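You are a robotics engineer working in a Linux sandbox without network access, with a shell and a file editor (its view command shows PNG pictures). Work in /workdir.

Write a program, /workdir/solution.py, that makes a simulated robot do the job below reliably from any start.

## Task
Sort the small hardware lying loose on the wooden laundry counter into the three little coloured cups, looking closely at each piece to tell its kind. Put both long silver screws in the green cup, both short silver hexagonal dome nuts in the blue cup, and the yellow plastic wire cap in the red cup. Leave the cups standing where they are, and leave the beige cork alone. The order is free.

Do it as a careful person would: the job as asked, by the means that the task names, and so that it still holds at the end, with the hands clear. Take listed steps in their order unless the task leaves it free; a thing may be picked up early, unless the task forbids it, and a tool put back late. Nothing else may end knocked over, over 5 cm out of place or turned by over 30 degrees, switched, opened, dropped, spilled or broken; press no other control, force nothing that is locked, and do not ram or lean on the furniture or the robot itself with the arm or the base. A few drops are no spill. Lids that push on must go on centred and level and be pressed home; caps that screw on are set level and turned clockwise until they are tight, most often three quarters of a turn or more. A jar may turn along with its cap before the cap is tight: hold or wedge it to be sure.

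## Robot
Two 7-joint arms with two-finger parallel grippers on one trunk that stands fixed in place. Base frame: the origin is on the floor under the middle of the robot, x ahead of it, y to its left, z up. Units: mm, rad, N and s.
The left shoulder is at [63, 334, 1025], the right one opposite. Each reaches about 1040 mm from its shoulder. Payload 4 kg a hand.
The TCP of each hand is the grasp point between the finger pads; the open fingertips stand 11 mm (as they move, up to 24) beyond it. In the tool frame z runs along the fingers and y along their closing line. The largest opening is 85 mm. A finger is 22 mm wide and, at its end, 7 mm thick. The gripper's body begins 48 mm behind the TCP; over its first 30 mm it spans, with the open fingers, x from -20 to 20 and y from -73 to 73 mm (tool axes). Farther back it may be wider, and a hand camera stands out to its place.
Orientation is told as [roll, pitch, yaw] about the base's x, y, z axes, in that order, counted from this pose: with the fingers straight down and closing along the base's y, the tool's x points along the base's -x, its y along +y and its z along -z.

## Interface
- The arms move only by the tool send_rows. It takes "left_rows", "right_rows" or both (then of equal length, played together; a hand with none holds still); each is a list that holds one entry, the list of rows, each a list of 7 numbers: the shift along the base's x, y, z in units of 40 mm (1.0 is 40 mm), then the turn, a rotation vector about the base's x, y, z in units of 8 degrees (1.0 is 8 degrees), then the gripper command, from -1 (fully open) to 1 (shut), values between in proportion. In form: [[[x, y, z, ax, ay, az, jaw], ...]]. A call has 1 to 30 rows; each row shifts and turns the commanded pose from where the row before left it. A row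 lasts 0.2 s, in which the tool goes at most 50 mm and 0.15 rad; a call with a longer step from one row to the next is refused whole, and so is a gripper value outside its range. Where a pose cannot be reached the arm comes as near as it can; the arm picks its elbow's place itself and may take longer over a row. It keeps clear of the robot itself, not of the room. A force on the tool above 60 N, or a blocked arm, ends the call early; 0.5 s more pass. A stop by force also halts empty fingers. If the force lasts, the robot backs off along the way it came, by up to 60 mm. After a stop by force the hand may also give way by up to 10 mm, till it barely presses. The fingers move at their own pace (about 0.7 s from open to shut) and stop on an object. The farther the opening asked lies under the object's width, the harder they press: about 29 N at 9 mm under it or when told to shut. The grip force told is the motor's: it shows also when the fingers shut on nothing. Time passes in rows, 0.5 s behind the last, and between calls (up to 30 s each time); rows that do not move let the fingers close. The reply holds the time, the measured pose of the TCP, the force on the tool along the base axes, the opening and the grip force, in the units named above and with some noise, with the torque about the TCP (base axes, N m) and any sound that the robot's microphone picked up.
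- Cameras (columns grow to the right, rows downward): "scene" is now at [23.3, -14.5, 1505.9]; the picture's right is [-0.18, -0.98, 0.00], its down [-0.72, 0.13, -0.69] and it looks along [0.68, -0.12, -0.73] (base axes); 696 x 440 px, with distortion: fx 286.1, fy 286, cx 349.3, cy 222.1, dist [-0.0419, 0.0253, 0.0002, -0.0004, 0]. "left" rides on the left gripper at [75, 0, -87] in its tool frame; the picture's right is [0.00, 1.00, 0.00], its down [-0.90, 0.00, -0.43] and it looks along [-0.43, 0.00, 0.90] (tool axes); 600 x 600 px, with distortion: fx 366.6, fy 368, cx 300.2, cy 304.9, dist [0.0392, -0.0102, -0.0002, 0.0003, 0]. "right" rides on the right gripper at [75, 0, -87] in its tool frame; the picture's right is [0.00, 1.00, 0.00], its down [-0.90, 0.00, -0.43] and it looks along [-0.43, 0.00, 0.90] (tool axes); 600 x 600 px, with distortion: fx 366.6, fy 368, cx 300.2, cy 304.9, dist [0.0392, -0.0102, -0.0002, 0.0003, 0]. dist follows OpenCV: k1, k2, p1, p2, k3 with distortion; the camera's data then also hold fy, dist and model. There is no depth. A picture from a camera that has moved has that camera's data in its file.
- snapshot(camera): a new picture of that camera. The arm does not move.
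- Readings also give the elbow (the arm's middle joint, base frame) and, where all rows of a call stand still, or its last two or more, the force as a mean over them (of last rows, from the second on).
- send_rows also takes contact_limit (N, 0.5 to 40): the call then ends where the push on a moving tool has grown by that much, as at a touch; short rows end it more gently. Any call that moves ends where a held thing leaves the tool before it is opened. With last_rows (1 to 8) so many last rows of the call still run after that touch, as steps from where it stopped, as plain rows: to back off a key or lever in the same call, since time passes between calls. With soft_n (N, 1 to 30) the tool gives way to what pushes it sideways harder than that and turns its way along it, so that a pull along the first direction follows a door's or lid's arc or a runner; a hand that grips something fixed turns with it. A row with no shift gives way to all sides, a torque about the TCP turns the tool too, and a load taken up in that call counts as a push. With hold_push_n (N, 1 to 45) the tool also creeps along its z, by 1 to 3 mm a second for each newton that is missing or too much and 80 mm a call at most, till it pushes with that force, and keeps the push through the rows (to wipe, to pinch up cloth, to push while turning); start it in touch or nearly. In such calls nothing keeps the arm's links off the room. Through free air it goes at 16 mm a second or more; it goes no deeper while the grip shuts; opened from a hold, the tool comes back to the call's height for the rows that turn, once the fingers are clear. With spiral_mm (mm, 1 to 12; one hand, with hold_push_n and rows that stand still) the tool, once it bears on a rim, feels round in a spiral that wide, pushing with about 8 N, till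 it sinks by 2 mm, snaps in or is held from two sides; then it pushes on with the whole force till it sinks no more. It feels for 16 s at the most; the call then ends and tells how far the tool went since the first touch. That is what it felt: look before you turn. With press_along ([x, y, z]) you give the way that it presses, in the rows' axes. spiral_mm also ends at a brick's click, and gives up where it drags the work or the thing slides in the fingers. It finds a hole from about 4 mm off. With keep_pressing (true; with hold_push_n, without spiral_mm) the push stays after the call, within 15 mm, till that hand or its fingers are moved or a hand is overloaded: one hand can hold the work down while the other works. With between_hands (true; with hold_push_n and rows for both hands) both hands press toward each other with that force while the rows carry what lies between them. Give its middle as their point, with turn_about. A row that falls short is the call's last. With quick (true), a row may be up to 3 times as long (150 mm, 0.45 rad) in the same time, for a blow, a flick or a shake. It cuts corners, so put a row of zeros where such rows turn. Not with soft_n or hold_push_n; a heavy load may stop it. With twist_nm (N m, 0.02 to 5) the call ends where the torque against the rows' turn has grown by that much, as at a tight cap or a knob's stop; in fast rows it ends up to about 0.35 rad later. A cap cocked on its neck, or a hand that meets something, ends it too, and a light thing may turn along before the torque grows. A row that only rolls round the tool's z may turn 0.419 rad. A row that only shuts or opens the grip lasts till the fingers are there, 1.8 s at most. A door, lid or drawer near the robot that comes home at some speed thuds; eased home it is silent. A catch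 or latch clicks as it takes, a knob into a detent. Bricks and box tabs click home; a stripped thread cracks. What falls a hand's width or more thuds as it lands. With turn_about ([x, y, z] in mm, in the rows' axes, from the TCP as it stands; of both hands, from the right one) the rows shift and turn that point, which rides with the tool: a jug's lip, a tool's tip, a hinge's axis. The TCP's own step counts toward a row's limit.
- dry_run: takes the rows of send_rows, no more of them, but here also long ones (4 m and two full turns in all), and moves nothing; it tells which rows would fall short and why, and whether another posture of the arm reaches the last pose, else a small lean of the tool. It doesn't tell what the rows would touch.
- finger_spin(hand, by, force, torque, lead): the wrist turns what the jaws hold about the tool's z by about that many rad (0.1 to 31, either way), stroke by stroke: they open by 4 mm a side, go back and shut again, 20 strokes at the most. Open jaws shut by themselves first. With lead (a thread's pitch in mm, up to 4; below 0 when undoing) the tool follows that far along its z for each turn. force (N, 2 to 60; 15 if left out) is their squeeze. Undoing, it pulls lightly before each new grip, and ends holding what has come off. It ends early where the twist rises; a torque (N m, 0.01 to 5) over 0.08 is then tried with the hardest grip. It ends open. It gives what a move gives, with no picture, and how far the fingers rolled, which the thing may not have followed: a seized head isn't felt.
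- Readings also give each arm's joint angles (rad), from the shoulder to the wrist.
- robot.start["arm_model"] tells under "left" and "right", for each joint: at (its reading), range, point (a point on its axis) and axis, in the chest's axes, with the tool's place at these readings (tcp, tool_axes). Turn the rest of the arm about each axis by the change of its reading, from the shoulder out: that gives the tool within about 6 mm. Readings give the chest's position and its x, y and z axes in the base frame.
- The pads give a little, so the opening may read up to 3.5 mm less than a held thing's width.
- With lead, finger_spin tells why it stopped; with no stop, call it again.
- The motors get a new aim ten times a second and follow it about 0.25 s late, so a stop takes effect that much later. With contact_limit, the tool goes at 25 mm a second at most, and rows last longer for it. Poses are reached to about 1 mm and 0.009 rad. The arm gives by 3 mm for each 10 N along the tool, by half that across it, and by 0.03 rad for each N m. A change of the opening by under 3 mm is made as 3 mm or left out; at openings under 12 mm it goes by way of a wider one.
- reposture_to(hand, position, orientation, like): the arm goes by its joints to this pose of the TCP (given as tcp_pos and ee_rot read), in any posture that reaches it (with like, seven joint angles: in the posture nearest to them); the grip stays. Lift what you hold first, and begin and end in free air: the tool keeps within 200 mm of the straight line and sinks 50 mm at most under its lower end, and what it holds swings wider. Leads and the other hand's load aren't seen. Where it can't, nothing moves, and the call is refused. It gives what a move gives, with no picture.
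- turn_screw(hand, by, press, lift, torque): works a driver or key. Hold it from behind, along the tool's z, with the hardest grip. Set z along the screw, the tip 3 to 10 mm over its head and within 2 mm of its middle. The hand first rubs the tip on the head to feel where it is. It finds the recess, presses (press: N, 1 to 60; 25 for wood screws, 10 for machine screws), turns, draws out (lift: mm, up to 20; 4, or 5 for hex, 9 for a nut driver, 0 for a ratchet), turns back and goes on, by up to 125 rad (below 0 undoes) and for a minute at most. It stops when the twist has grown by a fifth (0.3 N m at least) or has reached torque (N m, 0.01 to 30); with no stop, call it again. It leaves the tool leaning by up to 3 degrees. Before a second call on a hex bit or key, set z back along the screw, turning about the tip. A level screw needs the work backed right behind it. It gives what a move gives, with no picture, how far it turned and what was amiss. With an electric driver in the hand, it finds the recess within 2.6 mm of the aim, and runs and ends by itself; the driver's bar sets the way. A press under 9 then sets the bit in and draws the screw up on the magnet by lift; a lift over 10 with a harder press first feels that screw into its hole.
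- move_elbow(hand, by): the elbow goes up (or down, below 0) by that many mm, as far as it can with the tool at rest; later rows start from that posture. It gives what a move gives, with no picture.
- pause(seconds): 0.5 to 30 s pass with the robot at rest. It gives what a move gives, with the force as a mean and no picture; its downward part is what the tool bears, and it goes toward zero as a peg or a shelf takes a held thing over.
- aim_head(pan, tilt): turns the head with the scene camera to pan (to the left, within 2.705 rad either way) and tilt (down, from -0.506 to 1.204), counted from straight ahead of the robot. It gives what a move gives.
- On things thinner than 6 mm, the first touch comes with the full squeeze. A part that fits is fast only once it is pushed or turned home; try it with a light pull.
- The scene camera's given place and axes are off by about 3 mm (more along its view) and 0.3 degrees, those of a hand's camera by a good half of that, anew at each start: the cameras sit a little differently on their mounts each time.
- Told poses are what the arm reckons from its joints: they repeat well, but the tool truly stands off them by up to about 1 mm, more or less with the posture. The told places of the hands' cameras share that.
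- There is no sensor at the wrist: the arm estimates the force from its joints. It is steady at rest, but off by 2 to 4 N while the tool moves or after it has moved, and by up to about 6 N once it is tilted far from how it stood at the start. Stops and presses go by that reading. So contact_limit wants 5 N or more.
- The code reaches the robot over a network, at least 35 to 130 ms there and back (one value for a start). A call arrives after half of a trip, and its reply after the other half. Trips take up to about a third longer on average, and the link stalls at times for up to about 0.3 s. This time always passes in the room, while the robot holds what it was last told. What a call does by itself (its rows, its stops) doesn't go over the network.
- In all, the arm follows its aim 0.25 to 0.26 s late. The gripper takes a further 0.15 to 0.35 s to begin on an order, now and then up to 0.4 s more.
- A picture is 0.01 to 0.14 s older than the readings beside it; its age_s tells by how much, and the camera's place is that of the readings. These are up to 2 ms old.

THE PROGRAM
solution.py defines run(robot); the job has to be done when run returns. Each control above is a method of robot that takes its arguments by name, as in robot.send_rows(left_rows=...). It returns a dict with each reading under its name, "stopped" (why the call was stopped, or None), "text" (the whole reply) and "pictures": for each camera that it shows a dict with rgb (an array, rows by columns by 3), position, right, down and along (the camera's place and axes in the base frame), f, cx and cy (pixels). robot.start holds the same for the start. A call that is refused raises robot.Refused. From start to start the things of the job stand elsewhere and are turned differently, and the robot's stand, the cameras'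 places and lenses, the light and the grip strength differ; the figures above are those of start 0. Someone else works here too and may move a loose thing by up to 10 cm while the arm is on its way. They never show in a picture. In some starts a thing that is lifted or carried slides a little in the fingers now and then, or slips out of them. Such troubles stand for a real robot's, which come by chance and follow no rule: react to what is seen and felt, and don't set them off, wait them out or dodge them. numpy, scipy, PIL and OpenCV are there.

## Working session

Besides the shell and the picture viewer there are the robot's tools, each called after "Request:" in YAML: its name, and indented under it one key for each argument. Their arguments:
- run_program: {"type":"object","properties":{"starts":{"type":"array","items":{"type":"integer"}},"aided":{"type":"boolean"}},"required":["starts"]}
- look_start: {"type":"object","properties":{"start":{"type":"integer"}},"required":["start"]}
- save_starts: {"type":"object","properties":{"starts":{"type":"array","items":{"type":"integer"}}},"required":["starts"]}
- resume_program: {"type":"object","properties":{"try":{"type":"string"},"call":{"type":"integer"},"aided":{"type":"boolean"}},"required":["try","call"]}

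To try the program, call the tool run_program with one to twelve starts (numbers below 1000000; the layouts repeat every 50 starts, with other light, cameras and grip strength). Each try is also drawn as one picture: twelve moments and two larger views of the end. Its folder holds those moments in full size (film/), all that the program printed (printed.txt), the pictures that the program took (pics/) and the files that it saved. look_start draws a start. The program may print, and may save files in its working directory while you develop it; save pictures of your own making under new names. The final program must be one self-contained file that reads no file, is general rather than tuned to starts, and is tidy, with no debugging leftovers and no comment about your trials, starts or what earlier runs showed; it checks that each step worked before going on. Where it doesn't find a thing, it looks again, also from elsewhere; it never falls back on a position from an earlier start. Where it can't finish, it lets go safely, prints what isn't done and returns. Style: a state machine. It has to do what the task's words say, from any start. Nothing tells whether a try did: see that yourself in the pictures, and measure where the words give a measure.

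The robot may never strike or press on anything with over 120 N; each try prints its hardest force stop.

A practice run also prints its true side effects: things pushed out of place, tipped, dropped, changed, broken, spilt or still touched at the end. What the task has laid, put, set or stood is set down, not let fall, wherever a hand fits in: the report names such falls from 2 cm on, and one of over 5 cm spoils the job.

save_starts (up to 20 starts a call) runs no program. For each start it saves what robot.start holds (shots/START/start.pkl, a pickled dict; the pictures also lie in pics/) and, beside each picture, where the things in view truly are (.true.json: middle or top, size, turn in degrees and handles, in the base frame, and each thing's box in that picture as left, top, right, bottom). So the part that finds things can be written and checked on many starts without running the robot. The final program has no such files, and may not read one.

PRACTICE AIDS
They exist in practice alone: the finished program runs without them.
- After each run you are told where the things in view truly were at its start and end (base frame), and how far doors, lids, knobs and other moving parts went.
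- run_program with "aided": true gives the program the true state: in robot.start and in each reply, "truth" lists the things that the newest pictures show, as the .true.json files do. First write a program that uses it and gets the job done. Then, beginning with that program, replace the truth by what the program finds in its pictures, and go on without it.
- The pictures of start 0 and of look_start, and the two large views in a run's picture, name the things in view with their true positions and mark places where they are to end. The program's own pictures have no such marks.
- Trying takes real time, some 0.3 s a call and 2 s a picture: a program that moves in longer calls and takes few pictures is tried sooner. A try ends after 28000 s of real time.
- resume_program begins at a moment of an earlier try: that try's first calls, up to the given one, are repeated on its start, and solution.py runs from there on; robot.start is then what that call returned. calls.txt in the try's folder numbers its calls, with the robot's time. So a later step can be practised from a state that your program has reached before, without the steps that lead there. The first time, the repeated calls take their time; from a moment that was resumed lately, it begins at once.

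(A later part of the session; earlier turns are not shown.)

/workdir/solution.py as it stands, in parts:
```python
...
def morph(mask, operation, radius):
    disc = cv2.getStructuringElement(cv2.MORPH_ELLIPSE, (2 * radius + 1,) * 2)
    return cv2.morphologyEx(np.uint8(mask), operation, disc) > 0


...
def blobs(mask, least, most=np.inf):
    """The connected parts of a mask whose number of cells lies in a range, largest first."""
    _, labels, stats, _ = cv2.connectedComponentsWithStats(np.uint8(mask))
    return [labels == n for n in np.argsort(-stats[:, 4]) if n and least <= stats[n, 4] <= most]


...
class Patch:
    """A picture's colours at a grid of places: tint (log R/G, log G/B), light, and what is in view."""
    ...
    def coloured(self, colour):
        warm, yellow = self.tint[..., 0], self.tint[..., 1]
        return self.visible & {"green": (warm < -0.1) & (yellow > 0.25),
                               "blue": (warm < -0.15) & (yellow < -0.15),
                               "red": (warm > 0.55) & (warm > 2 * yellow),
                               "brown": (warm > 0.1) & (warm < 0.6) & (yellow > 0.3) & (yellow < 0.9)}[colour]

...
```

View /workdir/v/a.png

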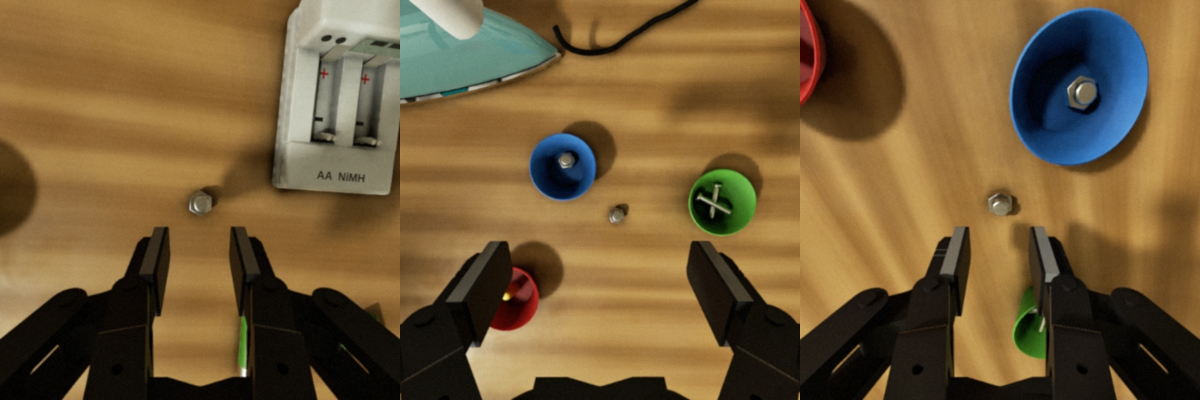

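Request:
run_program:
  starts: [40,41,42,43,44,45,46,47,48,49]

```text
start 40: the program ran to its end; ended at 278 s after 153 calls; force stops 0; side effects: none; picture: runs/033_start40/film.png
truly, at the start (base frame, mm): wood screw middle [626.0, -163.0, 903.0], turned -87.0 degrees; muffin cup middle [714.0, -330.0, 916.0], turned -151.0 degrees; wood screw middle [732.0, 103.0, 903.0], turned 24.0 degrees; cap nut middle [476.0, -321.0, 906.0], turned -6.0 degrees; muffin cup middle [779.0, -157.0, 916.0], turned -80.0 degrees; cap nut middle [585.0, 138.0, 906.0], turned -146.0 degrees; wire cap middle [537.0, 166.0, 911.0], turned 107.0 degrees; muffin cup middle [717.0, -12.0, 916.0], turned -137.0 degrees; felt pad middle [383.0, -600.0, 1283.0], turned 178.0 degrees; felt pad middle [315.0, -600.0, 1283.0], turned 177.0 degrees; nuts drawer middle [349.0, -623.0, 1162.0], slid to 0.0 (shut 0.0, open 100.0); shelf pins drawer middle [349.0, -623.0, 1229.0], slid to 0.0 (shut 0.0, open 100.0); felt pad middle [349.0, -618.0, 1283.0], turned 179.0 degrees; empty root soda can middle [560.0, -510.0, 961.0], turned 120.0 degrees; spare drawer knob middle [264.0, -600.0, 1292.0], turned 175.0 degrees; felt pads drawer middle [349.0, -623.0, 1295.0], slid to 0.0 (shut 0.0, open 100.0)
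truly, at the end (base frame, mm): muffin cup middle [715.0, -330.0, 916.0], turned -151.0 degrees; wood screw middle [725.0, -336.0, 918.0], turned 24.0 degrees; cap nut middle [776.0, -145.0, 911.0], turned -9.0 degrees; muffin cup middle [779.0, -157.0, 916.0], turned -80.0 degrees; wire cap middle [722.0, -15.0, 915.0], turned 98.0 degrees; muffin cup middle [717.0, -12.0, 916.0], turned -137.0 degrees; shelf pin middle [315.0, -600.0, 1217.0], turned 176.0 degrees; cap nut middle [315.0, -600.0, 1155.0], turned -177.0 degrees; shelf pin middle [383.0, -600.0, 1217.0], turned 177.0 degrees; door bumper middle [264.0, -600.0, 1153.0], turned 177.0 degrees; felt pad middle [383.0, -600.0, 1283.0], turned 178.0 degrees; shelf pins drawer middle [349.0, -623.0, 1229.0], slid to 0.0 (shut 0.0, open 100.0); felt pad middle [349.0, -618.0, 1283.0], turned 179.0 degrees; nuts drawer middle [349.0, -623.0, 1162.0], slid to 0.0 (shut 0.0, open 100.0); wire caps drawer middle [230.0, -623.0, 1229.0], slid to 0.0 (shut 0.0, open 100.0); felt pads drawer middle [349.0, -623.0, 1295.0], slid to 0.0 (shut 0.0, open 100.0)
truly, parts that move: nuts drawer slides from 0 (shut) to 100 (open) mm: 0 at the start, 0 to 0 on the way, 0 at the end; shelf pins drawer slides from 0 (shut) to 100 (open) mm: 0 at the start, 0 to 0 on the way, 0 at the end; felt pads drawer slides from 0 (shut) to 100 (open) mm: 0 at the start, 0 to 0 on the way, 0 at the end; wire caps drawer slides from 0 (shut) to 100 (open) mm: 0 at the start, 0 to 0 on the way, 0 at the end; bumpers drawer slides from 0 (shut) to 100 (open) mm: 0 at the start, 0 to 0 on the way, 0 at the end; left minus contact slides from 0 (shut) to 4 (open) mm: -0 at the start, -0 to -0 on the way, -0 at the end; right minus contact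 slides from 0 (shut) to 4 (open) mm: -0 at the start, -0 to -0 on the way, -0 at the end; peg drawer slides from 0 (shut) to 450 (open) mm: 0 at the start, 0 to 0 on the way, 0 at the end
All five pieces are in their cups.

start 41: the program ran to its end; ended at 258 s after 146 calls; force stops 0; side effects: none; picture: runs/033_start41/film.png
truly, at the start (base frame, mm): wood screw middle [677.0, -316.0, 903.0], turned -9.0 degrees; muffin cup middle [552.0, -281.0, 916.0], turned -174.0 degrees; wood screw middle [520.0, 131.0, 903.0], turned 69.0 degrees; cap nut middle [539.0, -418.0, 906.0], turned -89.0 degrees; muffin cup middle [607.0, -197.0, 916.0], turned -180.0 degrees; cap nut middle [527.0, 258.0, 906.0], turned -68.0 degrees; wire cap middle [582.0, -118.0, 911.0], turned 76.0 degrees; muffin cup middle [576.0, 1.0, 916.0], turned -71.0 degrees; cork middle [582.0, 180.0, 915.0], turned 90.0 degrees; cap nut middle [315.0, -600.0, 1155.0], turned -177.0 degrees; shelf pin middle [315.0, -600.0, 1217.0], turned 176.0 degrees; felt pad middle [383.0, -600.0, 1283.0], turned 178.0 degrees; nuts drawer middle [349.0, -622.0, 1162.0], slid to 0.0 (shut 0.0, open 100.0); felt pad middle [315.0, -600.0, 1283.0], turned 177.0 degrees; empty root soda can middle [560.0, -510.0, 961.0], turned 120.0 degrees; shelf pins drawer middle [349.0, -622.0, 1229.0], slid to 0.0 (shut 0.0, open 100.0)
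truly, at the end (base frame, mm): wood screw middle [552.0, -277.0, 912.0], turned -93.0 degrees; muffin cup middle [552.0, -281.0, 916.0], turned -174.0 degrees; wood screw middle [553.0, -281.0, 907.0], turned 96.0 degrees; cap nut middle [618.0, -198.0, 911.0], turned -106.0 degrees; muffin cup middle [607.0, -197.0, 916.0], turned 180.0 degrees; cap nut middle [601.0, -194.0, 910.0], turned -76.0 degrees; wire cap middle [577.0, 2.0, 915.0], turned 105.0 degrees; muffin cup middle [576.0, 1.0, 916.0], turned -71.0 degrees; cap nut middle [315.0, -600.0, 1155.0], turned -177.0 degrees; shelf pin middle [383.0, -600.0, 1217.0], turned 177.0 degrees; shelf pins drawer middle [349.0, -622.0, 1229.0], slid to 0.0 (shut 0.0, open 100.0); nuts drawer middle [349.0, -622.0, 1162.0], slid to 0.0 (shut 0.0, open 100.0); felt pads drawer middle [349.0, -622.0, 1295.0], slid to 0.0 (shut 0.0, open 100.0); bumpers drawer middle [230.0, -622.0, 1162.0], slid to 0.0 (shut 0.0, open 100.0); screws drawer middle [349.0, -622.0, 1362.0], slid to 0.0 (shut 0.0, open 100.0); magnets drawer middle [112.0, -623.0, 1162.0], slid to 0.0 (shut 0.0, open 100.0)
truly, parts that move: nuts drawer slides from 0 (shut) to 100 (open) mm: 0 at the start, 0 to 0 on the way, 0 at the end; shelf pins drawer slides from 0 (shut) to 100 (open) mm: 0 at the start, 0 to 0 on the way, 0 at the end; felt pads drawer slides from 0 (shut) to 100 (open) mm: 0 at the start, 0 to 0 on the way, 0 at the end; bumpers drawer slides from 0 (shut) to 100 (open) mm: 0 at the start, 0 to 0 on the way, 0 at the end; screws drawer slides from 0 (shut) to 100 (open) mm: 0 at the start, 0 to 0 on the way, 0 at the end; left minus contact slides from 0 (shut) to 4 (open) mm: -0 at the start, -0 to -0 on the way, -0 at the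 end; right minus contact slides from 0 (shut) to 4 (open) mm: -0 at the start, -0 to -0 on the way, -0 at the end; peg drawer slides from 0 (shut) to 450 (open) mm: 0 at the start, 0 to 0 on the way, 0 at the end
All five pieces are in their cups.

start 42: the program ran to its end; ended at 250 s after 146 calls; force stops 0; side effects: none; picture: runs/033_start42/film.png
truly, at the start (base frame, mm): wood screw middle [492.0, -232.0, 903.0], turned 74.0 degrees; muffin cup middle [656.0, -249.0, 916.0], turned 76.0 degrees; wood screw middle [557.0, -42.0, 903.0], turned -95.0 degrees; cap nut middle [749.0, -175.0, 906.0], turned 48.0 degrees; muffin cup middle [824.0, -84.0, 916.0], turned 28.0 degrees; cap nut middle [782.0, 95.0, 906.0], turned 24.0 degrees; wire cap middle [579.0, 99.0, 911.0], turned 120.0 degrees; muffin cup middle [648.0, -58.0, 916.0], turned 44.0 degrees; felt pad middle [383.0, -600.0, 1283.0], turned 178.0 degrees; cap nut middle [315.0, -600.0, 1155.0], turned -177.0 degrees; shelf pins drawer middle [349.0, -622.0, 1229.0], slid to 0.0 (shut 0.0, open 100.0); nuts drawer middle [349.0, -622.0, 1162.0], slid to 0.0 (shut 0.0, open 100.0); felt pads drawer middle [349.0, -622.0, 1295.0], slid to 0.0 (shut 0.0, open 100.0); wire caps drawer middle [230.0, -622.0, 1229.0], slid to 0.0 (shut 0.0, open 100.0); bumpers drawer middle [230.0, -622.0, 1162.0], slid to 0.0 (shut 0.0, open 100.0); screws drawer middle [349.0, -622.0, 1362.0], slid to 0.0 (shut 0.0, open 100.0)
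truly, at the end (base frame, mm): wood screw middle [659.0, -248.0, 915.0], turned 96.0 degrees; muffin cup middle [656.0, -249.0, 916.0], turned 76.0 degrees; cap nut middle [821.0, -72.0, 912.0], turned 108.0 degrees; muffin cup middle [824.0, -84.0, 916.0], turned 29.0 degrees; cap nut middle [829.0, -85.0, 910.0], turned -10.0 degrees; wire cap middle [662.0, -64.0, 917.0], turned 94.0 degrees; muffin cup middle [648.0, -58.0, 916.0], turned 44.0 degrees; cap nut middle [315.0, -600.0, 1155.0], turned -177.0 degrees; shelf pin middle [383.0, -600.0, 1217.0], turned 177.0 degrees; shelf pins drawer middle [349.0, -622.0, 1229.0], slid to 0.0 (shut 0.0, open 100.0); nuts drawer middle [349.0, -622.0, 1162.0], slid to 0.0 (shut 0.0, open 100.0); felt pads drawer middle [349.0, -622.0, 1295.0], slid to 0.0 (shut 0.0, open 100.0); bumpers drawer middle [230.0, -622.0, 1162.0], slid to 0.0 (shut 0.0, open 100.0); magnets drawer middle [112.0, -623.0, 1162.0], slid to 0.0 (shut 0.0, open 100.0); empty root soda can middle [560.0, -510.0, 961.0], turned 120.0 degrees; wednesday morning slider middle [272.0, -681.0, 935.0], slid to 0.0 (shut 0.0, open 42.0)
truly, parts that move: shelf pins drawer slides from 0 (shut) to 100 (open) mm: 0 at the start, 0 to 0 on the way, 0 at the end; nuts drawer slides from 0 (shut) to 100 (open) mm: 0 at the start, 0 to 0 on the way, 0 at the end; felt pads drawer slides from 0 (shut) to 100 (open) mm: 0 at the start, 0 to 0 on the way, 0 at the end; wire caps drawer slides from 0 (shut) to 100 (open) mm: 0 at the start, 0 to 0 on the way, 0 at the end; bumpers drawer slides from 0 (shut) to 100 (open) mm: 0 at the start, 0 to 0 on the way, 0 at the end; screws drawer slides from 0 (shut) to 100 (open) mm: 0 at the start, 0 to 0 on the way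, 0 at the end; wednesday morning slider slides from 0 (shut) to 42 (open) mm: 0 at the start, 0 to 0 on the way, 0 at the end; left minus contact slides from 0 (shut) to 4 (open) mm: -0 at the start, -0 to -0 on the way, -0 at the end
All five pieces are in their cups.

start 43: the program ran to its end; ended at 259 s after 150 calls; force stops 0; side effects: none; picture: runs/033_start43/film.png
truly, at the start (base frame, mm): wood screw middle [726.0, -248.0, 903.0], turned -153.0 degrees; muffin cup middle [805.0, -295.0, 916.0], turned -88.0 degrees; wood screw middle [870.0, -31.0, 903.0], turned 145.0 degrees; cap nut middle [885.0, -293.0, 906.0], turned 71.0 degrees; muffin cup middle [822.0, -207.0, 916.0], turned 34.0 degrees; cap nut middle [788.0, 87.0, 906.0], turned 119.0 degrees; wire cap middle [556.0, 72.0, 911.0], turned 79.0 degrees; muffin cup middle [714.0, -29.0, 916.0], turned 131.0 degrees; empty root soda can middle [560.0, -510.0, 961.0], turned 120.0 degrees; nuts drawer middle [349.0, -623.0, 1162.0], slid to 0.0 (shut 0.0, open 100.0); felt pad middle [383.0, -600.0, 1283.0], turned 178.0 degrees; shelf pins drawer middle [349.0, -623.0, 1229.0], slid to 0.0 (shut 0.0, open 100.0); felt pad middle [315.0, -600.0, 1283.0], turned 177.0 degrees; felt pad middle [349.0, -618.0, 1283.0], turned 179.0 degrees; spare drawer knob middle [264.0, -600.0, 1292.0], turned 175.0 degrees; bumpers drawer middle [230.0, -623.0, 1162.0], slid to 0.0 (shut 0.0, open 100.0)
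truly, at the end (base frame, mm): wood screw middle [807.0, -296.0, 913.0], turned -39.0 degrees; muffin cup middle [802.0, -293.0, 916.0], turned -88.0 degrees; muffin cup middle [822.0, -207.0, 916.0], turned 33.0 degrees; wire cap middle [729.0, -25.0, 917.0], turned 67.0 degrees; muffin cup middle [715.0, -29.0, 916.0], turned 131.0 degrees; cap nut middle [315.0, -600.0, 1155.0], turned -177.0 degrees; shelf pin middle [383.0, -600.0, 1217.0], turned 177.0 degrees; shelf pins drawer middle [349.0, -623.0, 1229.0], slid to 0.0 (shut 0.0, open 100.0); nuts drawer middle [349.0, -623.0, 1162.0], slid to 0.0 (shut 0.0, open 100.0); felt pads drawer middle [349.0, -623.0, 1295.0], slid to 0.0 (shut 0.0, open 100.0); bumpers drawer middle [230.0, -623.0, 1162.0], slid to 0.0 (shut 0.0, open 100.0); magnets drawer middle [111.0, -623.0, 1162.0], slid to 0.0 (shut 0.0, open 100.0); empty root soda can middle [560.0, -510.0, 961.0], turned 120.0 degrees; tuesday morning slider middle [230.0, -681.0, 967.0], slid to 42.0 (shut 0.0, open 42.0); wednesday morning slider middle [272.0, -681.0, 935.0], slid to 0.0 (shut 0.0, open 42.0); empty lime fizz can middle [560.0, -600.0, 961.0], turned 90.0 degrees
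truly, parts that move: nuts drawer slides from 0 (shut) to 100 (open) mm: 0 at the start, 0 to 0 on the way, 0 at the end; shelf pins drawer slides from 0 (shut) to 100 (open) mm: 0 at the start, 0 to 0 on the way, 0 at the end; bumpers drawer slides from 0 (shut) to 100 (open) mm: 0 at the start, 0 to 0 on the way, 0 at the end; wire caps drawer slides from 0 (shut) to 100 (open) mm: 0 at the start, 0 to 0 on the way, 0 at the end; felt pads drawer slides from 0 (shut) to 100 (open) mm: 0 at the start, 0 to 0 on the way, 0 at the end; tuesday morning slider slides from 0 (shut) to 42 (open) mm: 42 at the start, 42 to 42 on the way, 42 at the end; left minus contact slides from 0 (shut) to 4 (open) mm: -0 at the start, -0 to -0 on the way, -0 at the end; right minus contact slides from 0 (shut) to 4 (open) mm: -0 at the start, -0 to -0 on the way, -0 at the end
All five pieces are in their cups.

start 44: the program ran to its end; ended at 258 s after 146 calls; force stops 0; side effects: none; picture: runs/033_start44/film.png
truly, at the start (base frame, mm): wood screw middle [703.0, -320.0, 903.0], turned -108.0 degrees; muffin cup middle [813.0, -269.0, 916.0], turned 4.0 degrees; wood screw middle [596.0, -49.0, 903.0], turned 117.0 degrees; cap nut middle [631.0, -239.0, 906.0], turned 121.0 degrees; muffin cup middle [789.0, -107.0, 916.0], turned -39.0 degrees; cap nut middle [509.0, -116.0, 906.0], turned 23.0 degrees; wire cap middle [731.0, -24.0, 911.0], turned -69.0 degrees; muffin cup middle [685.0, 57.0, 916.0], turned 122.0 degrees; cork middle [660.0, 187.0, 915.0], turned 90.0 degrees
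truly, at the end (base frame, mm): muffin cup middle [813.0, -269.0, 916.0], turned 4.0 degrees; wood screw middle [818.0, -269.0, 912.0], turned 92.0 degrees; muffin cup middle [789.0, -107.0, 916.0], turned -39.0 degrees; wire cap middle [688.0, 59.0, 915.0], turned -64.0 degrees; muffin cup middle [685.0, 57.0, 916.0], turned 122.0 degrees; shelf pin middle [315.0, -650.0, 1217.0], turned 176.0 degrees; cap nut middle [315.0, -650.0, 1155.0], turned -177.0 degrees; door bumper middle [264.0, -650.0, 1153.0], turned 177.0 degrees; felt pad middle [383.0, -650.0, 1283.0], turned 178.0 degrees; shelf pins drawer middle [349.0, -673.0, 1229.0], slid to 0.0 (shut 0.0, open 100.0); felt pad middle [349.0, -668.0, 1283.0], turned 179.0 degrees; nuts drawer middle [349.0, -673.0, 1162.0], slid to 0.0 (shut 0.0, open 100.0); wire caps drawer middle [230.0, -673.0, 1229.0], slid to 0.0 (shut 0.0, open 100.0); felt pads drawer middle [349.0, -673.0, 1295.0], slid to 0.0 (shut 0.0, open 100.0); bumpers drawer middle [230.0, -673.0, 1162.0], slid to 0.0 (shut 0.0, open 100.0); screws drawer middle [349.0, -673.0, 1362.0], slid to 0.0 (shut 0.0, open 100.0)
truly, parts that move: shelf pins drawer slides from 0 (shut) to 100 (open) mm: 0 at the start, 0 to 0 on the way, 0 at the end; nuts drawer slides from 0 (shut) to 100 (open) mm: 0 at the start, 0 to 0 on the way, 0 at the end; felt pads drawer slides from 0 (shut) to 100 (open) mm: 0 at the start, 0 to 0 on the way, 0 at the end; bumpers drawer slides from 0 (shut) to 100 (open) mm: 0 at the start, 0 to 0 on the way, 0 at the end; monday morning slider slides from 0 (shut) to 42 (open) mm: 42 at the start, 42 to 42 on the way, 42 at the end; wire caps drawer slides from 0 (shut) to 100 (open) mm: 0 at the start, 0 to 0 on the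 way, 0 at the end; left minus contact slides from 0 (shut) to 4 (open) mm: -0 at the start, -0 to -0 on the way, -0 at the end; right minus contact slides from 0 (shut) to 4 (open) mm: -0 at the start, -0 to -0 on the way, -0 at the end
All five pieces are in their cups.

start 45: the program ran to its end; ended at 269 s after 150 calls; force stops 0; side effects: none; picture: runs/033_start45/film.png
truly, at the start (base frame, mm): wood screw middle [524.0, -64.0, 903.0], turned -86.0 degrees; muffin cup middle [857.0, -223.0, 916.0], turned 34.0 degrees; wood screw middle [470.0, -15.0, 903.0], turned -83.0 degrees; cap nut middle [523.0, -202.0, 906.0], turned -105.0 degrees; muffin cup middle [845.0, -105.0, 916.0], turned 126.0 degrees; cap nut middle [612.0, 188.0, 906.0], turned -121.0 degrees; wire cap middle [718.0, -106.0, 911.0], turned -21.0 degrees; muffin cup middle [763.0, 92.0, 916.0], turned -84.0 degrees
truly, at the end (base frame, mm): muffin cup middle [857.0, -223.0, 916.0], turned 33.0 degrees; muffin cup middle [845.0, -105.0, 916.0], turned 126.0 degrees; cap nut middle [849.0, -107.0, 910.0], turned -119.0 degrees; wire cap middle [751.0, 97.0, 916.0], turned 2.0 degrees; muffin cup middle [763.0, 92.0, 916.0], turned -84.0 degrees; cap nut middle [315.0, -600.0, 1155.0], turned -177.0 degrees; shelf pin middle [383.0, -600.0, 1217.0], turned 177.0 degrees; felt pad middle [383.0, -600.0, 1283.0], turned 178.0 degrees; shelf pins drawer middle [349.0, -623.0, 1229.0], slid to 0.0 (shut 0.0, open 100.0); nuts drawer middle [349.0, -623.0, 1162.0], slid to 0.0 (shut 0.0, open 100.0); felt pads drawer middle [349.0, -623.0, 1295.0], slid to 0.0 (shut 0.0, open 100.0); bumpers drawer middle [230.0, -623.0, 1162.0], slid to 0.0 (shut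 0.0, open 100.0); screws drawer middle [349.0, -623.0, 1362.0], slid to 0.0 (shut 0.0, open 100.0); magnets drawer middle [111.0, -623.0, 1162.0], slid to 0.0 (shut 0.0, open 100.0); empty root soda can middle [560.0, -510.0, 961.0], turned 120.0 degrees; tuesday morning slider middle [230.0, -681.0, 967.0], slid to 42.0 (shut 0.0, open 42.0)
truly, parts that move: shelf pins drawer slides from 0 (shut) to 100 (open) mm: 0 at the start, 0 to 0 on the way, 0 at the end; nuts drawer slides from 0 (shut) to 100 (open) mm: 0 at the start, 0 to 0 on the way, 0 at the end; felt pads drawer slides from 0 (shut) to 100 (open) mm: 0 at the start, 0 to 0 on the way, 0 at the end; bumpers drawer slides from 0 (shut) to 100 (open) mm: 0 at the start, 0 to 0 on the way, 0 at the end; screws drawer slides from 0 (shut) to 100 (open) mm: 0 at the start, 0 to 0 on the way, 0 at the end; tuesday morning slider slides from 0 (shut) to 42 (open) mm: 42 at the start, 42 to 42 on the way, 42 at the end; left minus contact slides from 0 (shut) to 4 (open) mm: -0 at the start, -0 to -0 on the way, -0 at the end; right minus contact slides from 0 (shut) to 4 (open) mm: -0 at the start, -0 to -0 on the way, -0 at the end
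All five pieces are in their cups.

start 46: the program ran to its end; ended at 261 s after 146 calls; force stops 0; side effects: none; picture: runs/033_start46/film.png
truly, at the start (base frame, mm): wood screw middle [578.0, -145.0, 903.0], turned 64.0 degrees; muffin cup middle [810.0, -384.0, 916.0], turned 56.0 degrees; wood screw middle [551.0, -229.0, 903.0], turned -8.0 degrees; cap nut middle [633.0, -207.0, 906.0], turned 40.0 degrees; muffin cup middle [863.0, -243.0, 916.0], turned -1.0 degrees; cap nut middle [862.0, 59.0, 906.0], turned -13.0 degrees; wire cap middle [683.0, 59.0, 911.0], turned -165.0 degrees; muffin cup middle [702.0, -79.0, 916.0], turned 32.0 degrees; door bumper middle [314.0, -600.0, 1153.0], turned 177.0 degrees; felt pad middle [433.0, -600.0, 1283.0], turned 178.0 degrees; shelf pin middle [399.0, -618.0, 1217.0], turned 175.0 degrees; shelf pins drawer middle [399.0, -622.0, 1229.0], slid to 0.0 (shut 0.0, open 100.0); felt pad middle [399.0, -618.0, 1283.0], turned 179.0 degrees; nuts drawer middle [399.0, -622.0, 1162.0], slid to 0.0 (shut 0.0, open 100.0); wire caps drawer middle [280.0, -622.0, 1229.0], slid to 0.0 (shut 0.0, open 100.0); bumpers drawer middle [280.0, -622.0, 1162.0], slid to 0.0 (shut 0.0, open 100.0)
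truly, at the end (base frame, mm): muffin cup middle [810.0, -384.0, 916.0], turned 56.0 degrees; muffin cup middle [863.0, -243.0, 916.0], turned 0.0 degrees; wire cap middle [704.0, -77.0, 915.0], turned 157.0 degrees; muffin cup middle [702.0, -79.0, 916.0], turned 32.0 degrees; felt pad middle [365.0, -600.0, 1283.0], turned 177.0 degrees; wire caps drawer middle [280.0, -622.0, 1229.0], slid to 0.0 (shut 0.0, open 100.0); bumpers drawer middle [280.0, -622.0, 1162.0], slid to 0.0 (shut 0.0, open 100.0); shelf pin middle [399.0, -618.0, 1217.0], turned 175.0 degrees; knobs drawer middle [280.0, -622.0, 1295.0], slid to 0.0 (shut 0.0, open 100.0); felt pad middle [433.0, -600.0, 1283.0], turned 178.0 degrees; shelf pins drawer middle [399.0, -622.0, 1229.0], slid to 0.0 (shut 0.0, open 100.0); felt pad middle [399.0, -618.0, 1283.0], turned 179.0 degrees; nuts drawer middle [399.0, -622.0, 1162.0], slid to 0.0 (shut 0.0, open 100.0); felt pads drawer middle [399.0, -622.0, 1295.0], slid to 0.0 (shut 0.0, open 100.0); screws drawer middle [399.0, -622.0, 1362.0], slid to 0.0 (shut 0.0, open 100.0); monday morning slider middle [280.0, -681.0, 999.0], slid to 42.0 (shut 0.0, open 42.0)
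truly, parts that move: shelf pins drawer slides from 0 (shut) to 100 (open) mm: 0 at the start, 0 to 0 on the way, 0 at the end; nuts drawer slides from 0 (shut) to 100 (open) mm: 0 at the start, 0 to 0 on the way, 0 at the end; wire caps drawer slides from 0 (shut) to 100 (open) mm: 0 at the start, 0 to 0 on the way, 0 at the end; bumpers drawer slides from 0 (shut) to 100 (open) mm: 0 at the start, 0 to 0 on the way, 0 at the end; knobs drawer slides from 0 (shut) to 100 (open) mm: 0 at the start, 0 to 0 on the way, 0 at the end; left minus contact slides from 0 (shut) to 4 (open) mm: -0 at the start, -0 to -0 on the way, -0 at the end; right minus contact slides from 0 (shut) to 4 (open) mm: -0 at the start, -0 to -0 on the way, -0 at the end; peg drawer slides from 0 (shut) to 450 (open) mm: 0 at the start, 0 to 0 on the way, 0 at the end
All five pieces are in their cups.

start 47: the program ran to its end; ended at 267 s after 150 calls; force stops 0; side effects: none; picture: runs/033_start47/film.png
truly, at the start (base frame, mm): wood screw middle [830.0, -122.0, 903.0], turned 58.0 degrees; muffin cup middle [685.0, -333.0, 916.0], turned -134.0 degrees; wood screw middle [569.0, -133.0, 903.0], turned -155.0 degrees; cap nut middle [827.0, -234.0, 906.0], turned 154.0 degrees; muffin cup middle [741.0, -135.0, 916.0], turned -28.0 degrees; cap nut middle [474.0, -46.0, 906.0], turned 56.0 degrees; wire cap middle [581.0, 66.0, 911.0], turned -175.0 degrees; muffin cup middle [726.0, -37.0, 916.0], turned -70.0 degrees; cork middle [705.0, 180.0, 915.0], turned 90.0 degrees; felt pad middle [383.0, -600.0, 1283.0], turned 178.0 degrees; spare drawer knob middle [264.0, -600.0, 1292.0], turned 175.0 degrees; shelf pins drawer middle [349.0, -623.0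, 1229.0], slid to 0.0 (shut 0.0, open 100.0); felt pad middle [349.0, -618.0, 1283.0], turned 179.0 degrees; nuts drawer middle [349.0, -623.0, 1162.0], slid to 0.0 (shut 0.0, open 100.0)
truly, at the end (base frame, mm): muffin cup middle [685.0, -333.0, 916.0], turned -134.0 degrees; wood screw middle [686.0, -336.0, 910.0], turned -88.0 degrees; cap nut middle [753.0, -128.0, 913.0], turned 41.0 degrees; muffin cup middle [741.0, -135.0, 916.0], turned -28.0 degrees; wire cap middle [732.0, -35.0, 915.0], turned 176.0 degrees; muffin cup middle [726.0, -37.0, 916.0], turned -70.0 degrees; cap nut middle [315.0, -600.0, 1155.0], turned -177.0 degrees; door bumper middle [264.0, -600.0, 1153.0], turned 177.0 degrees; felt pad middle [383.0, -600.0, 1283.0], turned 178.0 degrees; shelf pins drawer middle [349.0, -623.0, 1229.0], slid to 0.0 (shut 0.0, open 100.0); nuts drawer middle [349.0, -623.0, 1162.0], slid to 0.0 (shut 0.0, open 100.0); wire caps drawer middle [230.0, -623.0, 1229.0], slid to 0.0 (shut 0.0, open 100.0); felt pads drawer middle [349.0, -623.0, 1295.0], slid to 0.0 (shut 0.0, open 100.0); bumpers drawer middle [230.0, -623.0, 1162.0], slid to 0.0 (shut 0.0, open 100.0); screws drawer middle [349.0, -623.0, 1362.0], slid to 0.0 (shut 0.0, open 100.0); magnets drawer middle [111.0, -623.0, 1162.0], slid to 0.0 (shut 0.0, open 100.0)
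truly, parts that move: shelf pins drawer slides from 0 (shut) to 100 (open) mm: 0 at the start, 0 to 0 on the way, 0 at the end; nuts drawer slides from 0 (shut) to 100 (open) mm: 0 at the start, 0 to 0 on the way, 0 at the end; wire caps drawer slides from 0 (shut) to 100 (open) mm: 0 at the start, 0 to 0 on the way, 0 at the end; felt pads drawer slides from 0 (shut) to 100 (open) mm: 0 at the start, 0 to 0 on the way, 0 at the end; bumpers drawer slides from 0 (shut) to 100 (open) mm: 0 at the start, 0 to 0 on the way, 0 at the end; left minus contact slides from 0 (shut) to 4 (open) mm: -0 at the start, -0 to -0 on the way, -0 at the end; right minus contact slides from 0 (shut) to 4 (open) mm: -0 at the start, -0 to -0 on the way, -0 at the end; peg drawer slides from 0 (shut) to 450 (open) mm: 0 at the start, 0 to 0 on the way, 0 at the end
All five pieces are in their cups.

start 48: the program ran to its end; ended at 263 s after 146 calls; force stops 0; side effects: none; picture: runs/033_start48/film.png
truly, at the start (base frame, mm): wood screw middle [564.0, -351.0, 903.0], turned -27.0 degrees; muffin cup middle [875.0, -225.0, 916.0], turned -3.0 degrees; wood screw middle [586.0, -229.0, 903.0], turned 18.0 degrees; cap nut middle [674.0, -427.0, 906.0], turned -82.0 degrees; muffin cup middle [858.0, -113.0, 916.0], turned 79.0 degrees; cap nut middle [629.0, -132.0, 906.0], turned 28.0 degrees; wire cap middle [557.0, -129.0, 911.0], turned 129.0 degrees; muffin cup middle [748.0, -32.0, 916.0], turned 47.0 degrees; shelf pin middle [433.0, -600.0, 1217.0], turned 177.0 degrees; door bumper middle [314.0, -600.0, 1153.0], turned 177.0 degrees; nuts drawer middle [399.0, -623.0, 1162.0], slid to 0.0 (shut 0.0, open 100.0); shelf pin middle [399.0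, -618.0, 1217.0], turned 175.0 degrees; felt pad middle [433.0, -600.0, 1283.0], turned 178.0 degrees; shelf pins drawer middle [399.0, -623.0, 1229.0], slid to 0.0 (shut 0.0, open 100.0); bumpers drawer middle [280.0, -623.0, 1162.0], slid to 0.0 (shut 0.0, open 100.0); empty root soda can middle [610.0, -510.0, 961.0], turned 120.0 degrees
truly, at the end (base frame, mm): muffin cup middle [875.0, -225.0, 916.0], turned -3.0 degrees; cap nut middle [860.0, -100.0, 914.0], turned 12.0 degrees; muffin cup middle [858.0, -113.0, 916.0], turned 78.0 degrees; cap nut middle [864.0, -113.0, 910.0], turned 59.0 degrees; wire cap middle [755.0, -36.0, 915.0], turned 147.0 degrees; muffin cup middle [748.0, -32.0, 916.0], turned 47.0 degrees; door bumper middle [314.0, -600.0, 1153.0], turned 177.0 degrees; cap nut middle [365.0, -600.0, 1155.0], turned -177.0 degrees; wire caps drawer middle [280.0, -623.0, 1229.0], slid to 0.0 (shut 0.0, open 100.0); bumpers drawer middle [280.0, -623.0, 1162.0], slid to 0.0 (shut 0.0, open 100.0); shelf pin middle [399.0, -618.0, 1217.0], turned 175.0 degrees; shelf pins drawer middle [399.0, -623.0, 1229.0], slid to 0.0 (shut 0.0, open 100.0); felt pad middle [433.0, -600.0, 1283.0], turned 178.0 degrees; nuts drawer middle [399.0, -623.0, 1162.0], slid to 0.0 (shut 0.0, open 100.0); felt pads drawer middle [399.0, -623.0, 1295.0], slid to 0.0 (shut 0.0, open 100.0); screws drawer middle [399.0, -623.0, 1362.0], slid to 0.0 (shut 0.0, open 100.0)
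truly, parts that move: nuts drawer slides from 0 (shut) to 100 (open) mm: 0 at the start, 0 to 0 on the way, 0 at the end; shelf pins drawer slides from 0 (shut) to 100 (open) mm: 0 at the start, 0 to 0 on the way, 0 at the end; bumpers drawer slides from 0 (shut) to 100 (open) mm: 0 at the start, 0 to 0 on the way, 0 at the end; wire caps drawer slides from 0 (shut) to 100 (open) mm: 0 at the start, 0 to 0 on the way, 0 at the end; felt pads drawer slides from 0 (shut) to 100 (open) mm: 0 at the start, 0 to 0 on the way, 0 at the end; left minus contact slides from 0 (shut) to 4 (open) mm: -0 at the start, -0 to -0 on the way, -0 at the end; right minus contact slides from 0 (shut) to 4 (open) mm: -0 at the start, -0 to -0 on the way, -0 at the end; peg drawer slides from 0 (shut) to 450 (open) mm: 0 at the start, 0 to 0 on the way, 0 at the end
All five pieces are in their cups.

start 49: the program ran to its end; ended at 261 s after 146 calls; force stops 0; side effects: none; picture: runs/033_start49/film.png
truly, at the start (base frame, mm): wood screw middle [644.0, -56.0, 903.0], turned -147.0 degrees; muffin cup middle [685.0, -191.0, 916.0], turned 4.0 degrees; wood screw middle [536.0, 131.0, 903.0], turned -50.0 degrees; cap nut middle [634.0, -444.0, 906.0], turned -77.0 degrees; muffin cup middle [767.0, -146.0, 916.0], turned -77.0 degrees; cap nut middle [711.0, 235.0, 906.0], turned -134.0 degrees; wire cap middle [826.0, -103.0, 911.0], turned -27.0 degrees; muffin cup middle [729.0, -54.0, 916.0], turned 109.0 degrees; shelf pin middle [315.0, -600.0, 1217.0], turned 176.0 degrees; shelf pin middle [383.0, -600.0, 1217.0], turned 177.0 degrees; cap nut middle [315.0, -600.0, 1155.0], turned -177.0 degrees; felt pad middle [383.0, -600.0, 1283.0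], turned 178.0 degrees; door bumper middle [264.0, -600.0, 1153.0], turned 177.0 degrees
truly, at the end (base frame, mm): muffin cup middle [685.0, -191.0, 916.0], turned 4.0 degrees; cap nut middle [762.0, -138.0, 911.0], turned 41.0 degrees; muffin cup middle [767.0, -146.0, 916.0], turned -77.0 degrees; cap nut middle [776.0, -149.0, 910.0], turned -162.0 degrees; wire cap middle [729.0, -54.0, 915.0], turned -36.0 degrees; muffin cup middle [729.0, -54.0, 916.0], turned 109.0 degrees; cap nut middle [315.0, -600.0, 1155.0], turned -177.0 degrees; felt pad middle [315.0, -600.0, 1283.0], turned 177.0 degrees; felt pad middle [383.0, -600.0, 1283.0], turned 178.0 degrees; shelf pins drawer middle [349.0, -623.0, 1229.0], slid to 0.0 (shut 0.0, open 100.0); felt pad middle [349.0, -618.0, 1283.0], turned 179.0 degrees; nuts drawer middle [349.0, -623.0, 1162.0], slid to 0.0 (shut 0.0, open 100.0); wire caps drawer middle [230.0, -623.0, 1229.0], slid to 0.0 (shut 0.0, open 100.0); felt pads drawer middle [349.0, -623.0, 1295.0], slid to 0.0 (shut 0.0, open 100.0); bumpers drawer middle [230.0, -623.0, 1162.0], slid to 0.0 (shut 0.0, open 100.0); knobs drawer middle [230.0, -623.0, 1295.0], slid to 0.0 (shut 0.0, open 100.0)
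truly, parts that move: shelf pins drawer slides from 0 (shut) to 100 (open) mm: 0 at the start, 0 to 0 on the way, 0 at the end; nuts drawer slides from 0 (shut) to 100 (open) mm: 0 at the start, 0 to 0 on the way, 0 at the end; wire caps drawer slides from 0 (shut) to 100 (open) mm: 0 at the start, 0 to 0 on the way, 0 at the end; felt pads drawer slides from 0 (shut) to 100 (open) mm: 0 at the start, 0 to 0 on the way, 0 at the end; left minus contact slides from 0 (shut) to 4 (open) mm: -0 at the start, -0 to -0 on the way, -0 at the end; right minus contact slides from 0 (shut) to 4 (open) mm: -0 at the start, -0 to -0 on the way, -0 at the end; peg drawer slides from 0 (shut) to 450 (open) mm: 0 at the start, 0 to 0 on the way, 0 at the end; iron heat dial turns from 0 (shut) to 270 (open) degrees: 0 at the start, 0 to 0 on the way, 0 at the end
All five pieces are in their cups.
```

```bash
cd /workdir && python3 verify.py 'runs/033*'; md5sum solution.py
```

```text
runs/033_start40 | All five pieces are in their cups.
runs/033_start41 | All five pieces are in their cups.
runs/033_start42 | All five pieces are in their cups.
runs/033_start43 | All five pieces are in their cups.
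runs/033_start44 | All five pieces are in their cups.
runs/033_start45 | All five pieces are in their cups.
runs/033_start46 | All five pieces are in their cups.
runs/033_start47 | All five pieces are in their cups.
runs/033_start48 | All five pieces are in their cups.
runs/033_start49 | All five pieces are in their cups.
6de57c1683da5d8abc2ce4e508cb65ea  solution.py
```

View /workdir/v/verify.png

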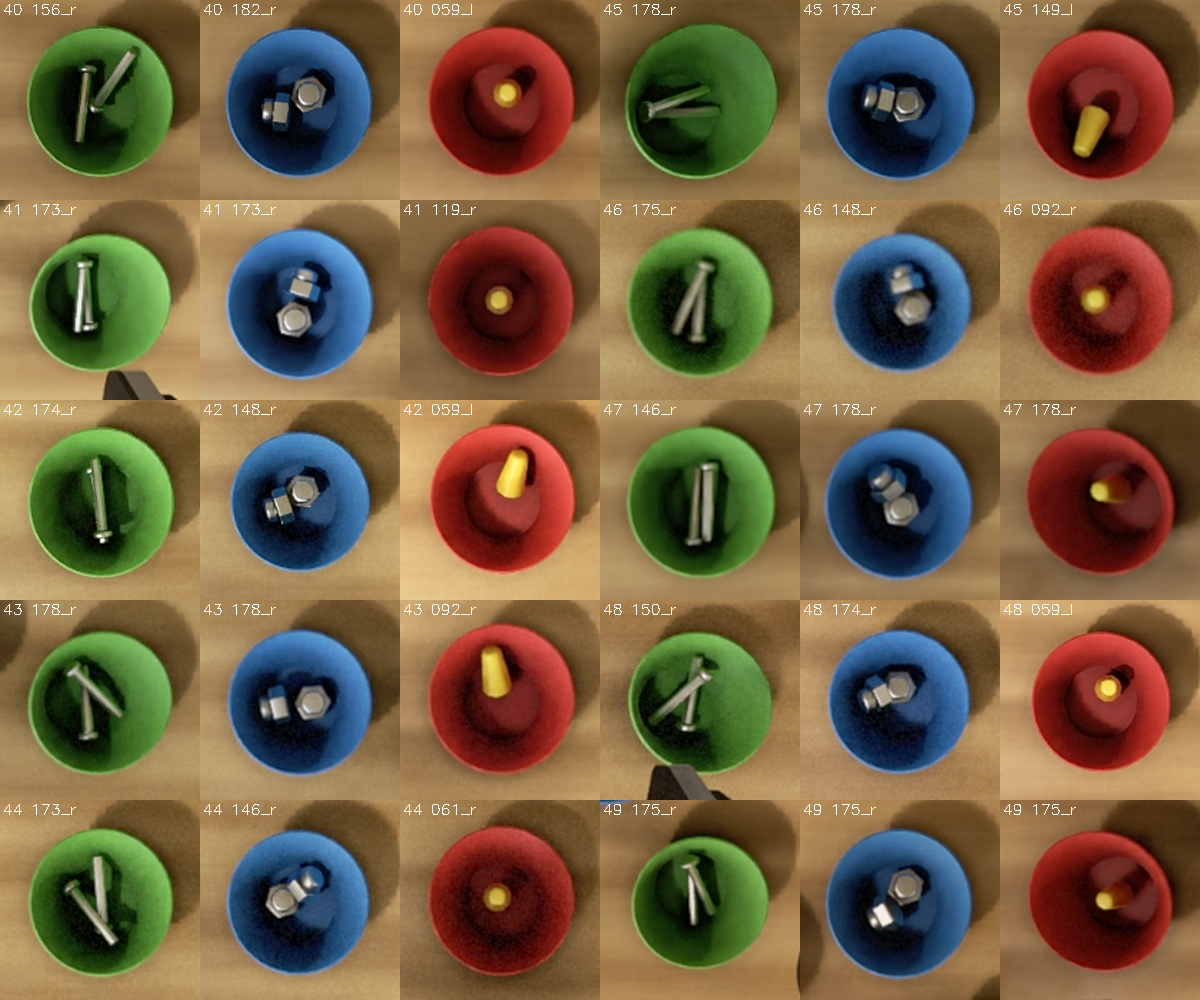

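```bash
cd /workdir && ls runs/033_start42/pics | grep png | tail -9 | tr '\n' ' '; python3 - <<'P'
import cv2,numpy as np,glob
import solution as S
out=[]
for p in sorted(q for q in glob.glob('runs/033_start42/pics/*_right.png'))[-8:]:
    im=cv2.imread(p); lg=np.log(cv2.GaussianBlur(im[...,::-1].astype(np.float32),(0,0),0.8)+10)
    pa=S.Patch(None,np.dstack([lg,np.ones(lg.shape[:2])]))
    b=S.blobs(S.morph(pa.coloured('green'),cv2.MORPH_CLOSE,2),1500)
    t=np.zeros((300,300,3),np.uint8)
    if b:
        ys,xs=np.nonzero(b[0]); r=int(max(np.ptp(xs),np.ptp(ys))*0.45); cx,cy=(xs.min()+xs.max())//2,(ys.min()+ys.max())//2
        t=cv2.resize(cv2.getRectSubPix(im,(2*r,2*r),(float(cx),float(cy))),(300,300),interpolation=cv2.INTER_CUBIC)
        t=np.uint8(255*(t/255)**0.7)
    cv2.putText(t,p.split('/')[-1][:5],(2,14),0,0.5,(255,255,255),1); out.append(t)
cv2.imwrite('v/a.png',np.vstack([np.hstack(out[:4]),np.hstack(out[4:])]))
P
```

```text
144_right.png 148_right.png 150_right.png 152_right.png 156_right.png 164_right.png 168_right.png 171_right.png 174_right.png 
```

View /workdir/v/a.png

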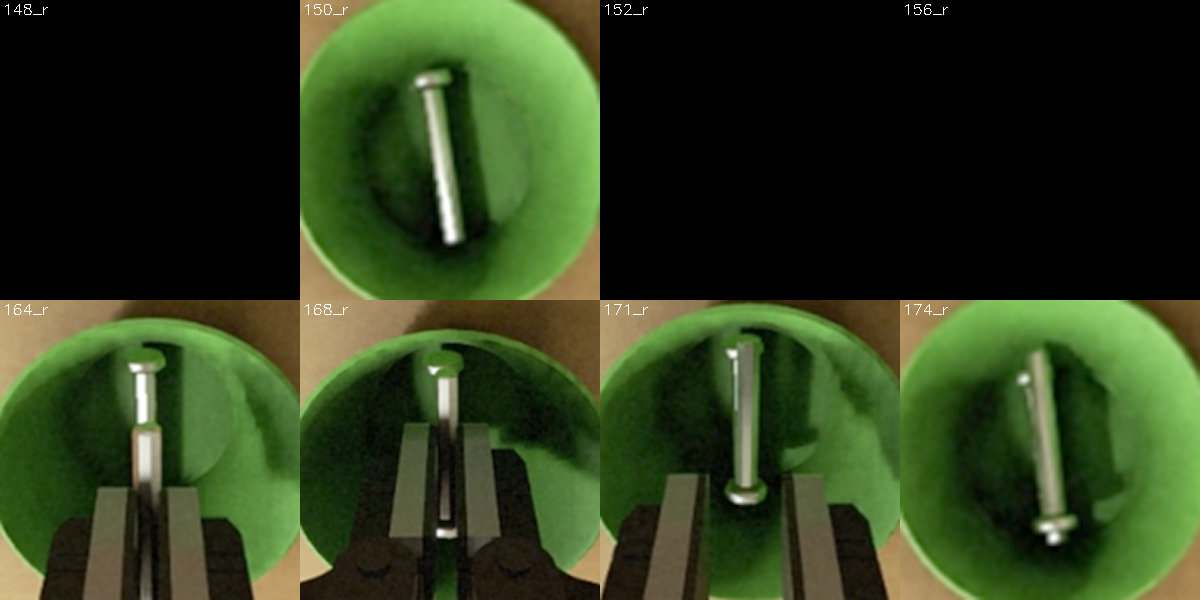

